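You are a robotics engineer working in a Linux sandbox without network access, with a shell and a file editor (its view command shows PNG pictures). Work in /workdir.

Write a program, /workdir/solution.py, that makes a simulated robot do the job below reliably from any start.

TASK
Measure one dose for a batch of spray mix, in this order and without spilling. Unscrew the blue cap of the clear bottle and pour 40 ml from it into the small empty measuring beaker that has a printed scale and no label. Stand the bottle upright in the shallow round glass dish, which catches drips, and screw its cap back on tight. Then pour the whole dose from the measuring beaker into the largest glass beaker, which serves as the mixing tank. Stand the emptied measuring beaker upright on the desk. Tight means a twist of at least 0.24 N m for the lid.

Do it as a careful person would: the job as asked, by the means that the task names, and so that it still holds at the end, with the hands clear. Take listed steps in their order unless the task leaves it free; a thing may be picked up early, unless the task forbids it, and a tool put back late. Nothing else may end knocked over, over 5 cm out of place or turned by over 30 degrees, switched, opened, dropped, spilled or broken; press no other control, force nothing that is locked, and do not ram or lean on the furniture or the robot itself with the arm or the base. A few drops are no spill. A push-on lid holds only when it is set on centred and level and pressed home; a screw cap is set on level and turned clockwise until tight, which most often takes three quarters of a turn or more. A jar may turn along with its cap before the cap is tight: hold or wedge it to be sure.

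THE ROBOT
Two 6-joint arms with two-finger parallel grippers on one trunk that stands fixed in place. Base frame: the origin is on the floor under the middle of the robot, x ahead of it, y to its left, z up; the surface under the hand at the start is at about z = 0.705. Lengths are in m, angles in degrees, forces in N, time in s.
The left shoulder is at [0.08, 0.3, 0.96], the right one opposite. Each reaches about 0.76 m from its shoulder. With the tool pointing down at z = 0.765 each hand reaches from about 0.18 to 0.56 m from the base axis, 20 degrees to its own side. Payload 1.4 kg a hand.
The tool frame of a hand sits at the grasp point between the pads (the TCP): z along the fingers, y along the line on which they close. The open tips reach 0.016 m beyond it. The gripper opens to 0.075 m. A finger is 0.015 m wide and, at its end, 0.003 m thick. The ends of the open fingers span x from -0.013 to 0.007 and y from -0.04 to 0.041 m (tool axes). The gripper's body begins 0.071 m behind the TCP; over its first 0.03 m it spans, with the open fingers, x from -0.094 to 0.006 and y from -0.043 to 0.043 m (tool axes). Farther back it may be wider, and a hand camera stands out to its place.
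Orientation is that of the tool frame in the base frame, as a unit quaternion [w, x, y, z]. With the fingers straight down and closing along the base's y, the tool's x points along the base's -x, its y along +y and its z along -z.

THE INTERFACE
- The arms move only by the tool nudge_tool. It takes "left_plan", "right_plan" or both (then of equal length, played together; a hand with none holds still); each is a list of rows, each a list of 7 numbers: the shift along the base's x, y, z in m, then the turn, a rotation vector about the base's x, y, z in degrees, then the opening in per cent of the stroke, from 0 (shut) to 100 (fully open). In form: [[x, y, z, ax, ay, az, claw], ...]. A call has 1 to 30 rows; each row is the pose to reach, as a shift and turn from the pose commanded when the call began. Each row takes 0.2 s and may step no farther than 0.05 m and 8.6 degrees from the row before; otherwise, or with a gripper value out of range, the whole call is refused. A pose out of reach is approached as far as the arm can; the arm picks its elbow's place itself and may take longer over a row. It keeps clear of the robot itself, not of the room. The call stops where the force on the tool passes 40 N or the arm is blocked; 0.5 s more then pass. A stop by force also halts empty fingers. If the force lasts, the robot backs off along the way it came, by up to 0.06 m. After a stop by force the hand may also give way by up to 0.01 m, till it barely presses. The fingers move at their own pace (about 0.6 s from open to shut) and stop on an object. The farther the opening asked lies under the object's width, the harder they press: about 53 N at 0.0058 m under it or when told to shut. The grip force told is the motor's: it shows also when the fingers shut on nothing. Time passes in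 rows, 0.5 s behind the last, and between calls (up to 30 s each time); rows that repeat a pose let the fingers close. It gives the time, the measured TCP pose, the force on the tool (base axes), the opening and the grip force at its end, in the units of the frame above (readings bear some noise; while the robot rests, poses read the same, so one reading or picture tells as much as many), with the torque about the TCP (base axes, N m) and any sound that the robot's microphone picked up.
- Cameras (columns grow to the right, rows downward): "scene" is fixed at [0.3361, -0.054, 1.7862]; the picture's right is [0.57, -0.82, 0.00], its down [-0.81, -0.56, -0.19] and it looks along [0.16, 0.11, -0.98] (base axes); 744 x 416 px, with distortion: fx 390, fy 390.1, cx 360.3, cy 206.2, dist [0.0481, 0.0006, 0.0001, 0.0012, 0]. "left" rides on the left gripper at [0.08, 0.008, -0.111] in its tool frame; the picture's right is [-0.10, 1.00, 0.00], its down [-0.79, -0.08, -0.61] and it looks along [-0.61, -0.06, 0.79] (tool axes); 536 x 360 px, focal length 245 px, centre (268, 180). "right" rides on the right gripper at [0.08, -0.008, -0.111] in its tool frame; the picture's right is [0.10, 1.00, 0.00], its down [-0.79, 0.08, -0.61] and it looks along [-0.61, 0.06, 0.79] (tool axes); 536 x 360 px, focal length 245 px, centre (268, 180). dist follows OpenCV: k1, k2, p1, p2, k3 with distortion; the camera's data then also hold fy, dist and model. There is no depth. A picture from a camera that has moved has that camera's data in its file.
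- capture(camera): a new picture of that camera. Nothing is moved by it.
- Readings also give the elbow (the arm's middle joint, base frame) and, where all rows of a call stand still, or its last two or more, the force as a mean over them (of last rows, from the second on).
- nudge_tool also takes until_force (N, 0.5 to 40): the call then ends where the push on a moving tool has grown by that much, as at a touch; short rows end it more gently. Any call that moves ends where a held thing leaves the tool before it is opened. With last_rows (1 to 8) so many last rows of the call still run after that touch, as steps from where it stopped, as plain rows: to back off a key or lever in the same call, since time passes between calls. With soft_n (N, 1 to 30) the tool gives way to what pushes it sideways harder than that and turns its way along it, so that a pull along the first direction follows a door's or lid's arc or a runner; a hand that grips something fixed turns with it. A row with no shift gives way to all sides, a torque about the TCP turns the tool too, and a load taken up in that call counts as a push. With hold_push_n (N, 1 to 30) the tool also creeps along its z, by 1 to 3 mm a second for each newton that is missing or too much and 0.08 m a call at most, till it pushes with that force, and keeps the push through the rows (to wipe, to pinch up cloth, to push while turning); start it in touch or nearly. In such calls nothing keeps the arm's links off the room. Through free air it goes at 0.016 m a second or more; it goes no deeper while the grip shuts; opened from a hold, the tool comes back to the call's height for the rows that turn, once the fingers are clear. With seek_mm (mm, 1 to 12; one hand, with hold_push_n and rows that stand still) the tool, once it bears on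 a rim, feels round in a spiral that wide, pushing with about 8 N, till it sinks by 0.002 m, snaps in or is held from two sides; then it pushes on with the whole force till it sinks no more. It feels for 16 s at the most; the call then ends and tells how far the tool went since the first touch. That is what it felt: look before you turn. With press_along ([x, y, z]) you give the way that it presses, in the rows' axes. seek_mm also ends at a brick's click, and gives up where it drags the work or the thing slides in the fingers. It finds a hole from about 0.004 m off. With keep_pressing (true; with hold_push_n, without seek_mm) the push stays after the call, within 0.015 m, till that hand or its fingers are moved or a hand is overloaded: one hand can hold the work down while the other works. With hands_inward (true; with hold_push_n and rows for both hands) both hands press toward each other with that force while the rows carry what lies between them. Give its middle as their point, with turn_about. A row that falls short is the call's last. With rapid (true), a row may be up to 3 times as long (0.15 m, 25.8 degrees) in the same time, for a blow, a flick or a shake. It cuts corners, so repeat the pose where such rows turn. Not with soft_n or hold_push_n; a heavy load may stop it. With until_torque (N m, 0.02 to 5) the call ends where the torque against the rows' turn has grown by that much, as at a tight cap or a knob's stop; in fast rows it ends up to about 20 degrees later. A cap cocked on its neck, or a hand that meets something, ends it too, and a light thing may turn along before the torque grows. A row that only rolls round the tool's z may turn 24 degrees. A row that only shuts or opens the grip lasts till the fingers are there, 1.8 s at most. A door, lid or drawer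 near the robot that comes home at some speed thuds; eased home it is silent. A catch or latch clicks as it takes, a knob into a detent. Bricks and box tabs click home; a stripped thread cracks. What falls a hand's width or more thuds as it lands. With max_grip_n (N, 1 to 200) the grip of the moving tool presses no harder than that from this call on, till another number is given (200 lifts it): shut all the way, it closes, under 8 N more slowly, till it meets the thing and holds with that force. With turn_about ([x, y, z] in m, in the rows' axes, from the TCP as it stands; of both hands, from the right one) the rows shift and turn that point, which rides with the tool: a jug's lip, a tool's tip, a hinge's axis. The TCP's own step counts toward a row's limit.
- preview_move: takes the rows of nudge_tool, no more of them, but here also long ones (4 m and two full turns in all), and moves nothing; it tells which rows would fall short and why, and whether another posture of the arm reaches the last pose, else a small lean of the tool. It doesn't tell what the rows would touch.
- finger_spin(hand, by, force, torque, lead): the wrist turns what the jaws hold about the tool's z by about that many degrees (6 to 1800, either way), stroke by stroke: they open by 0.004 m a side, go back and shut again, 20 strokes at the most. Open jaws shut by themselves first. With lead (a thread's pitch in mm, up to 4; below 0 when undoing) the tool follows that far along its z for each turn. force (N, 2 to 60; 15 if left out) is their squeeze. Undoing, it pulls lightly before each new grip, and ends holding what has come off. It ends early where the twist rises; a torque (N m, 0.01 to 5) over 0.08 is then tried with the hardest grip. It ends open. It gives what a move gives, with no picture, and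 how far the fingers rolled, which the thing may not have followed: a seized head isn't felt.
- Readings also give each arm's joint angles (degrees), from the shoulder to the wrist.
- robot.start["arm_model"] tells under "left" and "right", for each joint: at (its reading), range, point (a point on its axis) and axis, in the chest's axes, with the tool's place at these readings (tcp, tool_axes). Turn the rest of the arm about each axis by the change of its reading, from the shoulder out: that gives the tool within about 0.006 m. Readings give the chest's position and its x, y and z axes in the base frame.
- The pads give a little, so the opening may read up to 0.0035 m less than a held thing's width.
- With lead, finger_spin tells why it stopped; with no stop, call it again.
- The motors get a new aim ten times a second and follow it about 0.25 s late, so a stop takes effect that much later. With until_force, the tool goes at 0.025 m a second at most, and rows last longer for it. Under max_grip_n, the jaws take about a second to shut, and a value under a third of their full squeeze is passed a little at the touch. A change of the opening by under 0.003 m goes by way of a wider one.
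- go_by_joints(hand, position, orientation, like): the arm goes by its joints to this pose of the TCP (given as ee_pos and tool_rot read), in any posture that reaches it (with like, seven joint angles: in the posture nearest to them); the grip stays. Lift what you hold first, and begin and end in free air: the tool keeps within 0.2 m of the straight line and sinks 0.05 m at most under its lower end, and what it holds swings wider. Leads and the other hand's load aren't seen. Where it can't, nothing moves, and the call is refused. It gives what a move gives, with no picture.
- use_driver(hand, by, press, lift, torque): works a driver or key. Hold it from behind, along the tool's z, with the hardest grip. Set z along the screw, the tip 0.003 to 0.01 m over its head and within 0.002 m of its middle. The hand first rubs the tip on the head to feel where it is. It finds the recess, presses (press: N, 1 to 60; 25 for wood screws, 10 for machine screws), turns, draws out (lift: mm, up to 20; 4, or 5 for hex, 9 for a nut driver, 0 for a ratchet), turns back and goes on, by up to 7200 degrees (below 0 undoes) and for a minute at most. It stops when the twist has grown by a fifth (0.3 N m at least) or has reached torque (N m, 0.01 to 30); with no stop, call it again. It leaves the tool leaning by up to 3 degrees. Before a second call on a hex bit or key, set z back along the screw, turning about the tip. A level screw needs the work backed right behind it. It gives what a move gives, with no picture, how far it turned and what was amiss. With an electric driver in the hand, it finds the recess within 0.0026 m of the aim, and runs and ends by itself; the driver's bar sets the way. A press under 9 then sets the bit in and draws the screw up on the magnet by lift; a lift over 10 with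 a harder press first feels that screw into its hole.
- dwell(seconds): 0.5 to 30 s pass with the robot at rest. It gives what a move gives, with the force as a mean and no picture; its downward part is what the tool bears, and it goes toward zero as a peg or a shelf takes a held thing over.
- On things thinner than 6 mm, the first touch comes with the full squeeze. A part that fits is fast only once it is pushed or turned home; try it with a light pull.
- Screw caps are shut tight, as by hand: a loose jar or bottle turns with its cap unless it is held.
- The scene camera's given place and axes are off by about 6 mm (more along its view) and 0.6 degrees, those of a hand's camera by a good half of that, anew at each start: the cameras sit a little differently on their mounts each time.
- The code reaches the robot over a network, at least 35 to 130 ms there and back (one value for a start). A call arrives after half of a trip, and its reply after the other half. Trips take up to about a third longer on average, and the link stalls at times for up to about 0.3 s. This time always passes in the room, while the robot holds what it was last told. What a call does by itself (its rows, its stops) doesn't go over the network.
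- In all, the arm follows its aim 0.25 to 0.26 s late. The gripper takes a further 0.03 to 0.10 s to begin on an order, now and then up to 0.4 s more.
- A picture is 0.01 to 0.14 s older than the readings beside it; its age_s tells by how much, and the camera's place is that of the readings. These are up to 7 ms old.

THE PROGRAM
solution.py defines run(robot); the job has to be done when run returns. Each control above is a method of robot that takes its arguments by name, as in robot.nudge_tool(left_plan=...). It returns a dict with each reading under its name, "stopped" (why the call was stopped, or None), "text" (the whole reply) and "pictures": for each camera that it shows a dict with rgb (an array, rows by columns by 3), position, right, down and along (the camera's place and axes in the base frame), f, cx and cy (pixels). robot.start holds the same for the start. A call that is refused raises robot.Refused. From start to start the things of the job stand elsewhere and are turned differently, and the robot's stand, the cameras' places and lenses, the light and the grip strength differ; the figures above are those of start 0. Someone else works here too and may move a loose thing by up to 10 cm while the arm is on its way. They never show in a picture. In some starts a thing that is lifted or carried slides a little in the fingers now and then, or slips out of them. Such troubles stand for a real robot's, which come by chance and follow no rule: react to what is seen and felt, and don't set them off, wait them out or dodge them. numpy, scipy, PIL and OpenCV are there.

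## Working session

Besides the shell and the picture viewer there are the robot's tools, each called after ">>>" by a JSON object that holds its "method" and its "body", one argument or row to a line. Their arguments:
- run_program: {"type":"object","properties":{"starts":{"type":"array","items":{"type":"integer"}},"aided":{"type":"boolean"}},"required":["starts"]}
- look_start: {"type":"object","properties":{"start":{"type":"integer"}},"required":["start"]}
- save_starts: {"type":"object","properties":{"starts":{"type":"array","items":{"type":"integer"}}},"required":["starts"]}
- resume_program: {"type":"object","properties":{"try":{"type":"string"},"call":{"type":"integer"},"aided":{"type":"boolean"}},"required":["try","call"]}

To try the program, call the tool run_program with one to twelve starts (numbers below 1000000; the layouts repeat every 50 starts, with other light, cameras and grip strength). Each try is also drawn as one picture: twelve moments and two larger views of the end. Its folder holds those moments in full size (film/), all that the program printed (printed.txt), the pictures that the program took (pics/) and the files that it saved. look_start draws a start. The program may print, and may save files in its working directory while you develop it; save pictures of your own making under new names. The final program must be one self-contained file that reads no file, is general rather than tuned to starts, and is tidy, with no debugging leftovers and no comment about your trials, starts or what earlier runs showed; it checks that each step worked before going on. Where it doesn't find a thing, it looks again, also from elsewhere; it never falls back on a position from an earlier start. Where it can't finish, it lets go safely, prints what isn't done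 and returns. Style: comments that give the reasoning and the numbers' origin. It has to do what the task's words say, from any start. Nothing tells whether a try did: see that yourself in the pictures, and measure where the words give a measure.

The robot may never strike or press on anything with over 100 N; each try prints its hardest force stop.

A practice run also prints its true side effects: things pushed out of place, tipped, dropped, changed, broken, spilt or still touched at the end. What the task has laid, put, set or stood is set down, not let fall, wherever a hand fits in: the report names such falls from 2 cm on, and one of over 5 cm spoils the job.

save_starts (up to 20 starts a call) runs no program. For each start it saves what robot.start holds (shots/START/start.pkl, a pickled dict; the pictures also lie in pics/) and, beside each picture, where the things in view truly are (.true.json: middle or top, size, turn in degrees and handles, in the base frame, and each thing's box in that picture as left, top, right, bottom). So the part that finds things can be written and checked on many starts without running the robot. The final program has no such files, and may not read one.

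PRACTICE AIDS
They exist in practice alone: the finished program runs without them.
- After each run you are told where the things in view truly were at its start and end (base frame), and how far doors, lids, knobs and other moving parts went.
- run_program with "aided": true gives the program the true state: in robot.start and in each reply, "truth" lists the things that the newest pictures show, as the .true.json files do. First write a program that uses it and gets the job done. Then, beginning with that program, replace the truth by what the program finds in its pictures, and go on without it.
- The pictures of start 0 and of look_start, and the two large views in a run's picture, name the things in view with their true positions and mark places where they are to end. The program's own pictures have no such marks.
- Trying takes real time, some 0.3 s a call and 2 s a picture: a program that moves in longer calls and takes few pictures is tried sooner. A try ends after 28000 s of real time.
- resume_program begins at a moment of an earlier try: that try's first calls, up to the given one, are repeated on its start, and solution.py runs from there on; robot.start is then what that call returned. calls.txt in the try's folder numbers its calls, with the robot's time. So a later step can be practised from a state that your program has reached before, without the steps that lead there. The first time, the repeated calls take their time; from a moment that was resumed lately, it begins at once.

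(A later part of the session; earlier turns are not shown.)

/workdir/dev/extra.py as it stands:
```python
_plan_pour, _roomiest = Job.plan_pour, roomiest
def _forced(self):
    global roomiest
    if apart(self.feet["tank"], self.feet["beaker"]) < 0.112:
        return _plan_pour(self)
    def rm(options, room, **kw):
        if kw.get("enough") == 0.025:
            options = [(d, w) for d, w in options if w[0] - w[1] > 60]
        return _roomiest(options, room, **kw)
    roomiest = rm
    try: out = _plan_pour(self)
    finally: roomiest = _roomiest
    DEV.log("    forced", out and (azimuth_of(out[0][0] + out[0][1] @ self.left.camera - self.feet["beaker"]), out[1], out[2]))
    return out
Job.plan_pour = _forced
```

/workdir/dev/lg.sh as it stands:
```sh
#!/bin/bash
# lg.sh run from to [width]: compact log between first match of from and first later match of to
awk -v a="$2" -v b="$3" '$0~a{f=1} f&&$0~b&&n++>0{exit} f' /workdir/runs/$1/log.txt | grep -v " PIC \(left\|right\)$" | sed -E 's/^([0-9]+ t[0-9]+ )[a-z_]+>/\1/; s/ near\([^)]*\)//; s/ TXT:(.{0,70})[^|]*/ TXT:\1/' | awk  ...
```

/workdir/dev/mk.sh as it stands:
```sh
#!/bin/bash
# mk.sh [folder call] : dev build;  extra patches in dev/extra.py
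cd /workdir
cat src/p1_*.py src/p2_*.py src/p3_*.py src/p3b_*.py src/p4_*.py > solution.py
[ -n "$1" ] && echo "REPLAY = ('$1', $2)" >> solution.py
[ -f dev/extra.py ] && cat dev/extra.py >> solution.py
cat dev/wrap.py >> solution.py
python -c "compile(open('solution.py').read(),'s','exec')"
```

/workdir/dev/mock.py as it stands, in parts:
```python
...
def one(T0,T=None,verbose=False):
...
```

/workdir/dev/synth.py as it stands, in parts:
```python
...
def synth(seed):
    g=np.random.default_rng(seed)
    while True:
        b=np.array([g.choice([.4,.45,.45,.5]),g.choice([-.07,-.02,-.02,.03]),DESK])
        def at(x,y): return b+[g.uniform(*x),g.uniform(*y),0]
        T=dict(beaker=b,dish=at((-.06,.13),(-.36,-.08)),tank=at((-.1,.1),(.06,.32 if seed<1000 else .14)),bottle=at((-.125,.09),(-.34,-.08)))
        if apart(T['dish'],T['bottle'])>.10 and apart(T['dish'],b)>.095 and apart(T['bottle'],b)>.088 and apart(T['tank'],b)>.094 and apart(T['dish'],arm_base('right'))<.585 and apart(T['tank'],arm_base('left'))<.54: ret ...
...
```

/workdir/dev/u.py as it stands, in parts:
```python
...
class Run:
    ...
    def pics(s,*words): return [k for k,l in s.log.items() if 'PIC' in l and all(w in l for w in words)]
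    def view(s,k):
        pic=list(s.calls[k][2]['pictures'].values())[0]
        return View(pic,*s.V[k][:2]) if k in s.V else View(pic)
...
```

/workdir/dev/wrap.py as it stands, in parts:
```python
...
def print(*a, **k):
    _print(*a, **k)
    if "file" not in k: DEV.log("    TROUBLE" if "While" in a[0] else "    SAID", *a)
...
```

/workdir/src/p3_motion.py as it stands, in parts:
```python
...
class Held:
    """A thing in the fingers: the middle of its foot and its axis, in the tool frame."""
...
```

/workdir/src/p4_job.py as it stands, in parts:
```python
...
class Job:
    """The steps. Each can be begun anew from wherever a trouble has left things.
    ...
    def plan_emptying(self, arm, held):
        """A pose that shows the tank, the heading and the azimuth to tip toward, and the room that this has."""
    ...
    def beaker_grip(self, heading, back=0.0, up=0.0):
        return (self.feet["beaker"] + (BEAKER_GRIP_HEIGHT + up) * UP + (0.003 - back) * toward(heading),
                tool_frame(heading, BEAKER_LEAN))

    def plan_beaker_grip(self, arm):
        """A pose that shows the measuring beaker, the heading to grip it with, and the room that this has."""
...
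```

View /workdir/runs/024_start81/film.png

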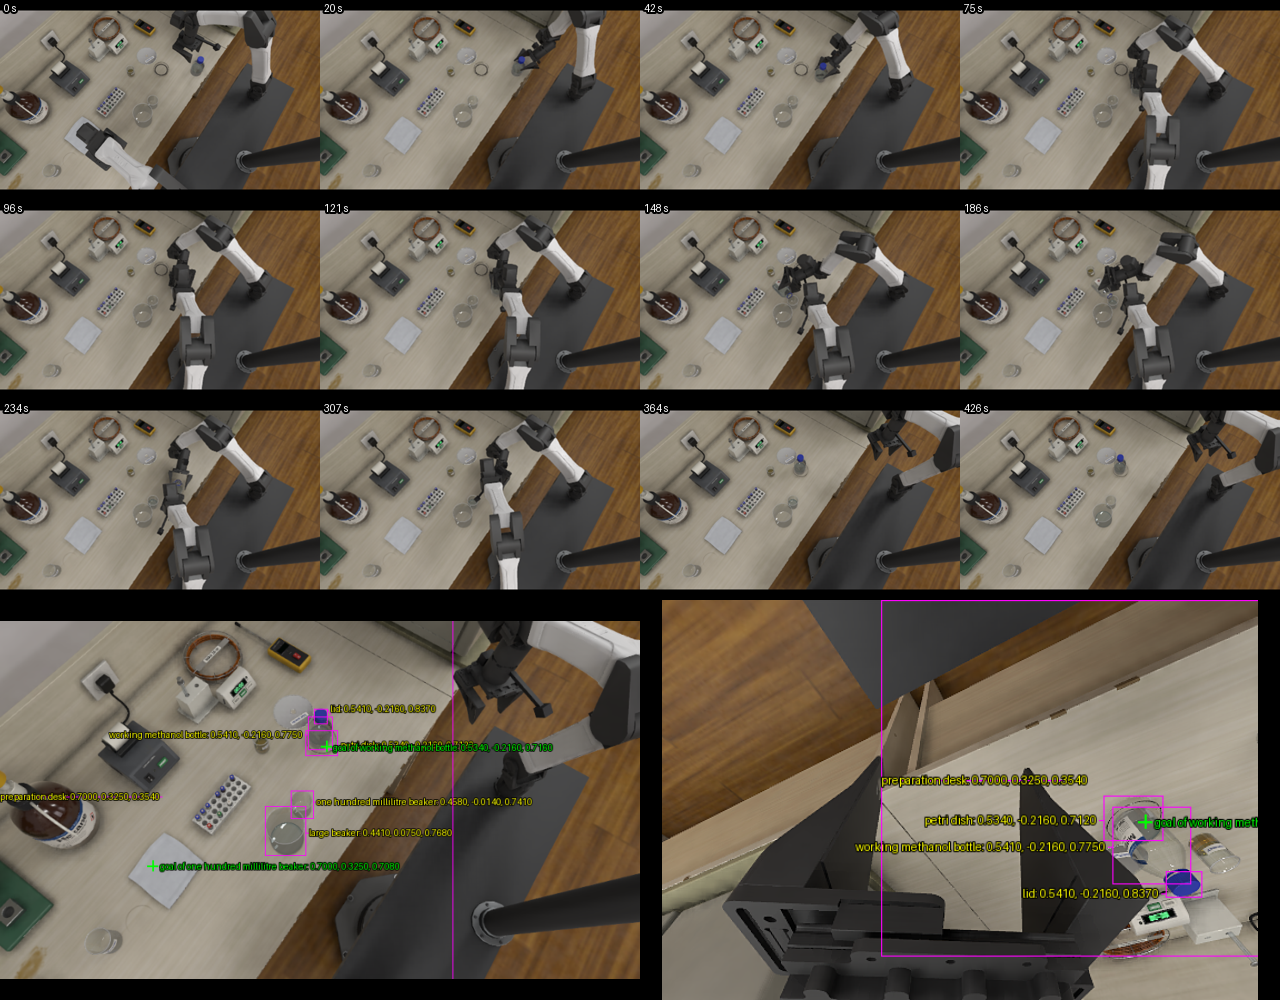

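```bash
cd /workdir; grep forced runs/024_start52/log.txt; dev/lg.sh 024_start81 "empty_beaker" "NEVER" 200 | cut -c1-200 | head -70
```

```text
    forced (90.0, 84.76534215776957, 149.76534215776957)

351 t364 take_beaker>glance>scene PIC scene
352 t369 take_beaker>approach>travel R17 d(268,321,-129) r(27,-60,106) c100 ->(461,-85,812) F(-5,-2,-0) M(8,-1,-1) o75.1 
353 t370 take_beaker>approach>wait R3 d(0,0,0) r(0,0,0) c100 ->(461,-85,812) F(-3,-1,1) M(-3,2,-4) o75.1  {find beaker with dose r0.03 -> 0.44 (453.0,-21.3,711.0) axis(-2,1)} {find beaker with dose r0
355 t374 take_beaker>settle R5 d(-12,53,-24) r(-1,-2,0) c100 ->(452,-28,793) F(1,-1,3) M(-4,7,5) o75.1 
356 t374 take_beaker>settle R1 d(-3,-4,-4) r(-0,1,-0) c100 ->(448,-31,787) F(0,-1,2) M(-2,6,6) o75.1  {find beaker with dose r0.01 -> 0.38 (447.0,-13.3,712.0) axis(1,-1)}
358 t377 take_beaker>settle R4 d(-0,19,-29) r(-0,0,-0) c100 ->(445,-14,756) F(-2,-2,3) M(0,3,9) o75.1 
359 t378 take_beaker>settle R1 d(3,2,2) r(0,-0,-0) c100 ->(448,-11,758) F(-1,-2,1) M(-1,6,6) o75.1 
360 t379 take_beaker>shut_on R1 d(0,0,0) r(0,0,0) c0 ->(449,-11,758) F(-3,-2,3) M(3,-7,1) o51.9 max_grip_n=30 |b(452,-20,741) t1 y-91
361 t380 lift>settle R4 d(0,0,35) r(0,0,0) c0 ->(444,-14,778) F(1,-0,-6) M(6,-6,0) o51.8  |b(447,-23,760) t2 y-92
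362 t381 lift>settle R2 d(5,3,15) r(1,-2,0) c0 ->(450,-12,792) F(3,1,-2) M(1,2,1) o51.8  |b(452,-21,773) t1 y-92
363 t384 approach>travel R12 d(-64,-8,121) r(-20,23,-81) c0 ->(387,-19,925) F(-5,-6,-2) M(1,-5,8) o51.8  |b(385,-30,909) t28 y-175
364 t385 approach>settle R1 d(-2,-1,-12) r(1,1,-1) c0 ->(387,-18,917) F(2,1,1) M(-11,-3,2) o52.4  |b(385,-28,900) t28 y-175
365 t386 approach>wait R3 d(0,0,0) r(0,0,0) c0 ->(387,-18,917) F(0,1,0) M(-4,-1,-2) o52.4  {find tank r0.03 -> 0.64 (450.4,91.4,720.2) axis(-1,-3)}
367 t389 travel R7 d(29,123,12) r(14,-12,-3) c0 ->(414,100,923) F(-5,-7,-3) M(1,-1,2) o52.0  |b(416,92,901) t19 y-173
368 t390 settle R1 d(2,5,5) r(1,-1,0) c0 ->(417,106,928) F(-5,-8,-4) M(6,1,2) o52.0  |b(420,97,906) t18 y-173 {find tank r0.02 -> 0.38 (432.0,90.4,718.6) axis(1,-2)}
370 t392 empty_beaker R5 d(-16,6,-23) r(14,21,-0) c0 ->(401,115,906) F(-5,-5,-2) M(-2,-14,3) o52.3  |b(399,109,887) t42 y-167
371 t396 empty_beaker R16 d(8,-8,-15) r(29,42,0) c0 ->(410,109,893) F(-5,-2,-1) M(-3,-5,-1) o52.0  |b(406,108,887) t93 y-124
372 t398 empty_beaker R6 d(10,-9,6) r(15,21,1) c0 ->(421,101,901) F(-8,-2,2) M(-9,-10,-2) o52.0  |b(422,101,901) t119 y-97
373 t400 wait R8 d(0,0,0) r(0,0,0) c0 ->(421,101,901) F(-7,-2,0) M(-4,-3,-3) o52.0 
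374 t404 empty_beaker R17 d(-11,5,13) r(-69,-98,-0) c0 ->(410,103,908) F(5,7,1) M(-1,8,5) o52.0  |b(418,92,884) t2 y-174
375 t408 carry>travel R17 d(38,-114,-122) r(-2,-3,83) c0 ->(450,-9,795) F(-0,1,2) M(-7,8,-6) o52.0  |b(451,-15,777) t1 y-91
376 t409 carry>settle R1 d(-1,-2,-8) r(-1,0,0) c0 ->(447,-10,785) F(-3,-2,2) M(2,-2,-5) o52.0  |b(450,-18,768) t1 y-91
377 t410 put_down>lower_to_touch>settle R2 d(0,0,-17) r(0,0,0) c0 ->(446,-12,768) F(-2,-1,2) M(-3,8,-2) o52.0  |b(448,-19,751) t1 y-91
378 t410 put_down>lower_to_touch R1 d(1,1,-6) r(0,-0,-0) c0 ->(448,-10,762) F(1,0,2) M(-1,5,2) o52.0  |b(451,-18,745) t0 y-91
379 t411 put_down>lower_to_touch R1 d(-1,-0,-6) r(-0,0,0) c0 ->(449,-10,758) F(-4,-0,2) M(-4,-9,-8) o52.0  |b(452,-17,741) t1 y-91
380 t412 put_down>lower_to_touch R1 d(-2,-0,-6) r(-0,1,-0) c0 ->(450,-9,758) F(-6,-3,6) M(-26,5,-5) o52.0 
381 t413 put_down>lower_to_touch R1 d(-2,-1,-6) r(-0,0,0) c0 ->(449,-9,758) F(-4,-2,7) M(-35,12,-8) o52.0 
382 t414 put_down>lower_to_touch>shift R1 d(0,0,7) r(0,0,0) c0 ->(450,-8,758) F(0,-1,4) M(-18,10,-7) o52.0 
383 t415 let_go>relax R2 d(14,8,18) r(0,0,2) c0 ->(456,-7,768) F(-5,-1,1) M(1,-9,-6) o52.0  |b(458,-15,750) t1 y-90
384 t415 let_go>relax>shift R1 d(0,0,-11) r(0,0,0) c0 ->(456,-6,758) F(-4,-1,3) M(-4,7,-3) o52.0  |b(459,-14,742) t1 y-90
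385 t416 let_go>open R1 d(0,0,0) r(0,0,0) c100 ->(457,-6,759) F(-4,-2,3) M(-7,1,-4) o75.0 
386 t418 let_go>withdraw>settle R4 d(-2,-20,25) r(0,0,0) c100 ->(456,-24,775) F(4,2,-3) M(-3,-5,-8) o75.0 
387 t418 let_go>withdraw>settle R1 d(0,-2,10) r(0,-1,-0) c100 ->(455,-25,784) F(3,2,-3) M(0,-8,-2) o75.0 
388 t420 let_go>withdraw>settle R2 d(1,-1,50) r(0,-0,-0) c100 ->(452,-27,831) F(6,2,-4) M(4,11,3) o75.0 
389 t421 settle R4 d(-8,-42,-13) r(0,-1,-2) c100 ->(447,-69,821) F(6,2,-2) M(-10,3,-4) o75.0  {find beaker r0.03 -> 0.49 (461.8,-9.8,713.8) axis(-1,-0)}
391 t426 travel R17 d(-257,-331,109) r(-26,60,-108) c100 ->(194,-401,936) F(4,-1,2) M(2,-3,2) o75.0  {__init__ q0.66} {volume None } {SAID The job is done.}
```

```bash
cd /workdir; ls runs/023_start26/film; cd dev; cat > h4.py <<'E'
import sys,glob,json
from u import *
ims=[]
for n in sys.argv[1:]:
    r=Run(n);k=r.pics('scene')[-1];v=r.view(k)
    f=sorted(glob.glob('/workdir/runs/%s/film/*'%n))
    f=[x for x in f if x.endswith(('.png','.jpg'))]
    print(n,f[-1],cv2.imread(f[-1]).shape)
E
python h4.py 023_start26
```

```text
00_0s.png
01_21s.png
02_37s.png
03_60s.png
04_82s.png
05_104s.png
06_128s.png
07_164s.png
08_204s.png
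09_255s.png
10_302s.png
11_362s.png
023_start26 /workdir/runs/023_start26/film/11_362s.png (400, 640, 3)
```

```bash
cd /workdir/dev; cat > h4.py <<'E'
import sys,glob,cv2,numpy as np
ims=[]
for n in sys.argv[1:]:
    im=cv2.imread(sorted(glob.glob('/workdir/runs/%s/film/*.png'%n))[-1])
    im=cv2.resize(im[70:330,190:450],None,fx=1.25,fy=1.25,interpolation=cv2.INTER_CUBIC)
    cv2.putText(im,n,(3,14),0,0.5,(0,0,255),1);ims.append(im)
while len(ims)%4: ims.append(ims[0]*0)
cv2.imwrite('/workdir/pics/z.png',np.vstack([np.hstack(ims[i:i+4]) for i in range(0,len(ims),4)]))
E
python h4.py $(cd ../runs; ls -d 023_*)
```

```text
(no output)
```

View /workdir/pics/z.png

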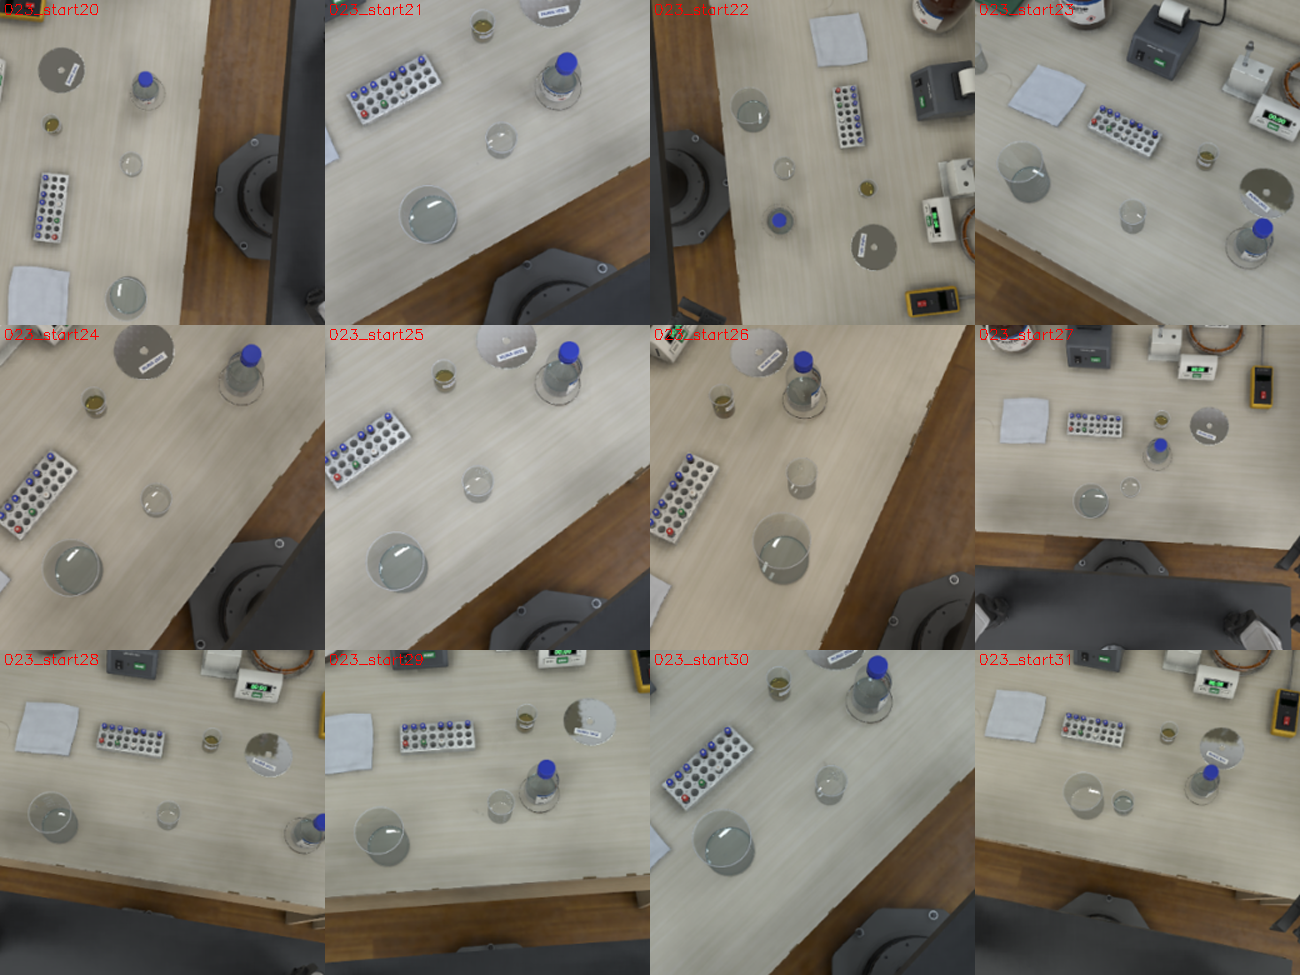

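```bash
cd /workdir/dev; cat > h5.py <<'E'
import sys,functools
a=sys.argv[1:];sys.argv=['x']
from synth import *
import mock
print=functools.partial(print,file=sys.__stdout__)
class Stop(BaseException): pass
def probe(self):
    for lean in (55,45,35,65):
      mock.BEAKER_LEAN=lean
      for arm in (self.left,self.right):
        g=self.plan_beaker_grip(arm)
        e=g and self.plan_emptying(arm,Held('beaker',self.beaker_grip(g[1]),self.feet['beaker']))
        print('  lean',lean,arm.hand,g and 'h%.0f room %.0f'%(g[1],1000*g[2]),e and 'h%.0f az%.0f room %.0f'%(e[1],e[2],1000*e[3]))
    mock.BEAKER_LEAN=55
    raise Stop
Job.choose_beaker_arm=probe
for s in a:
    T=synth(int(s));print(s,*['%s(%.0f,%.0f)'%(k[:2],*(1000*v[:2])) for k,v in T.items()])
    try: one(T)
    except Stop: pass
E
python h5.py 1048 1078 1072 1015 1029
```

```text
1048 be(450,-20) di(413,-116) ta(394,97) bo(347,-353)
  lean 55 left None None
  lean 55 right None None
  lean 45 left None None
  lean 45 right None None
  lean 35 left h11 room 5 None
  lean 35 right h16 room 7 None
  lean 65 left None None
  lean 65 right None None
1078 be(500,30) di(470,-298) ta(477,127) bo(429,-196)
  lean 55 left None None
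  lean 55 right h97 room 35 None
  lean 45 left h48 room 7 h52 az72 room 6
  lean 45 right h97 room 30 None
  lean 35 left None None
  lean 35 right h87 room 29 None
  lean 65 left None None
  lean 65 right h57 room 9 h106 az141 room 6
1072 be(500,-20) di(570,-132) ta(487,82) bo(485,-308)
  lean 55 left h34 room 7 h48 az68 room 18
  lean 55 right h62 room 19 h102 az137 room 7
  lean 45 left h34 room 6 h48 az68 room 6
  lean 45 right h62 room 20 None
  lean 35 left None None
  lean 35 right h62 room 19 None
  lean 65 left h34 room 7 h-87 az-107 room 20
  lean 65 right h42 room 9 h-18 az-53 room 15
1015 be(450,-20) di(505,-200) ta(369,42) bo(357,-269)
  lean 55 left None None
  lean 55 right h86 room 7 h108 az128 room 18
  lean 45 left None None
  lean 45 right h86 room 9 h123 az143 room 6
  lean 35 left None None
  lean 35 right h126 room 16 None
  lean 65 left None None
  lean 65 right h66 room 6 h-12 az-32 room 20
1029 be(450,30) di(546,-316) ta(387,119) bo(430,-170)
  lean 55 left h45 room 6 h-89 az-109 room 18
  lean 55 right h100 room 32 h7 az-28 room 7
  lean 45 left h55 room 6 h46 az66 room 6
  lean 45 right h100 room 32 None
  lean 35 left None None
  lean 35 right h100 room 33 None
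  lean 65 left None None
  lean 65 right h50 room 9 h97 az132 room 15
```

```bash
cd /workdir; rm dev/extra.py; (cd dev; python mock.py | cut -c1-150 | head -22); dev/mk.sh
```

```text
0 39.9 ml.   dv0.17 t283 c190 p62 cpu3 spare11 W(0.43,-0.11) drag0.12 plan_station:18 plan_emptying:18
1 39.9 ml.   dv0.17 t293 c194 p62 cpu3 spare15 W(0.32,-0.20) drag0.21 plan_station:19 plan_emptying:18
2 39.9 ml.   dv0.17 t292 c197 p63 cpu4 spare8 W(0.36,-0.16) drag0.16 plan_station:18 plan_beaker_grip:13 plan_emptying:18 choose_beaker_arm:13
3 39.9 ml.   dv0.17 t301 c201 p63 cpu3 spare8 W(0.35,-0.15) drag0.27 plan_station:19 plan_emptying:18
4 39.9 ml.   dv0.17 t289 c195 p63 cpu3 spare13 W(0.40,-0.14) drag0.18 take_bottle.plan:18 plan_station:19 plan_emptying:18
5 39.9 ml.   dv0.17 t295 c199 p63 cpu2 spare5 W(0.42,-0.12) drag0.22 plan_station:18 plan_emptying:18
6 39.9 ml.   dv0.17 t297 c197 p63 cpu3 spare18 W(0.38,-0.14) drag0.23 plan_emptying:18
7 39.9 ml.   dv0.17 t292 c195 p63 cpu3 spare7 W(0.38,-0.16) drag0.17 plan_station:20 plan_emptying:18
8 39.9 ml.   dv0.17 t291 c197 p63 cpu5 spare10 W(0.40,-0.14) drag0.19 plan_station:19 plan_emptying:18
9 39.9 ml.   dv0.17 t292 c192 p62 cpu3 spare4 W(0.42,-0.16) drag0.20 plan_station:17 withdraw:18 plan_beaker_grip:18 plan_emptying:18 choose_beaker_ar
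10 39.9 ml.   dv0.17 t291 c197 p63 cpu3 spare11 W(0.40,-0.14) drag0.17 plan_station:19 plan_emptying:18
11 39.9 ml.   dv0.17 t299 c197 p63 cpu3 spare15 W(0.36,-0.16) drag0.20 plan_station:18 plan_emptying:18
12 39.9 ml.   dv0.17 t288 c195 p63 cpu2 spare5 W(0.42,-0.12) drag0.13 route:20 plan_station:18 plan_emptying:18
13 39.9 ml.   dv0.17 t285 c190 p62 cpu3 spare8 W(0.40,-0.14) drag0.12 route:19 plan_station:19 plan_emptying:18
14 39.9 ml.   dv0.17 t290 c192 p63 cpu3 spare19 W(0.32,-0.18) drag0.06 plan_station:13 plan_emptying:18
15 39.9 ml.   dv0.17 t294 c195 p63 cpu3 spare15 W(0.36,-0.16) drag0.17 plan_station:18 plan_emptying:18
16 39.9 ml.   dv0.17 t293 c199 p63 cpu3 spare3 W(0.41,-0.06) drag0.21 plan_pour:11 plan_emptying:7 choose_beaker_arm:12
17 39.9 ml.   dv0.17 t282 c193 p63 cpu4 spare6 W(0.44,-0.10) drag0.07 plan_emptying:18
18 39.9 ml.   dv0.17 t303 c201 p63 cpu3 spare18 W(0.36,-0.16) drag0.30 plan_station:18 plan_emptying:18
19 39.9 ml.   dv0.17 t297 c196 p62 cpu4 spare12 W(0.40,-0.14) drag0.26 plan_station:19 plan_emptying:18
```

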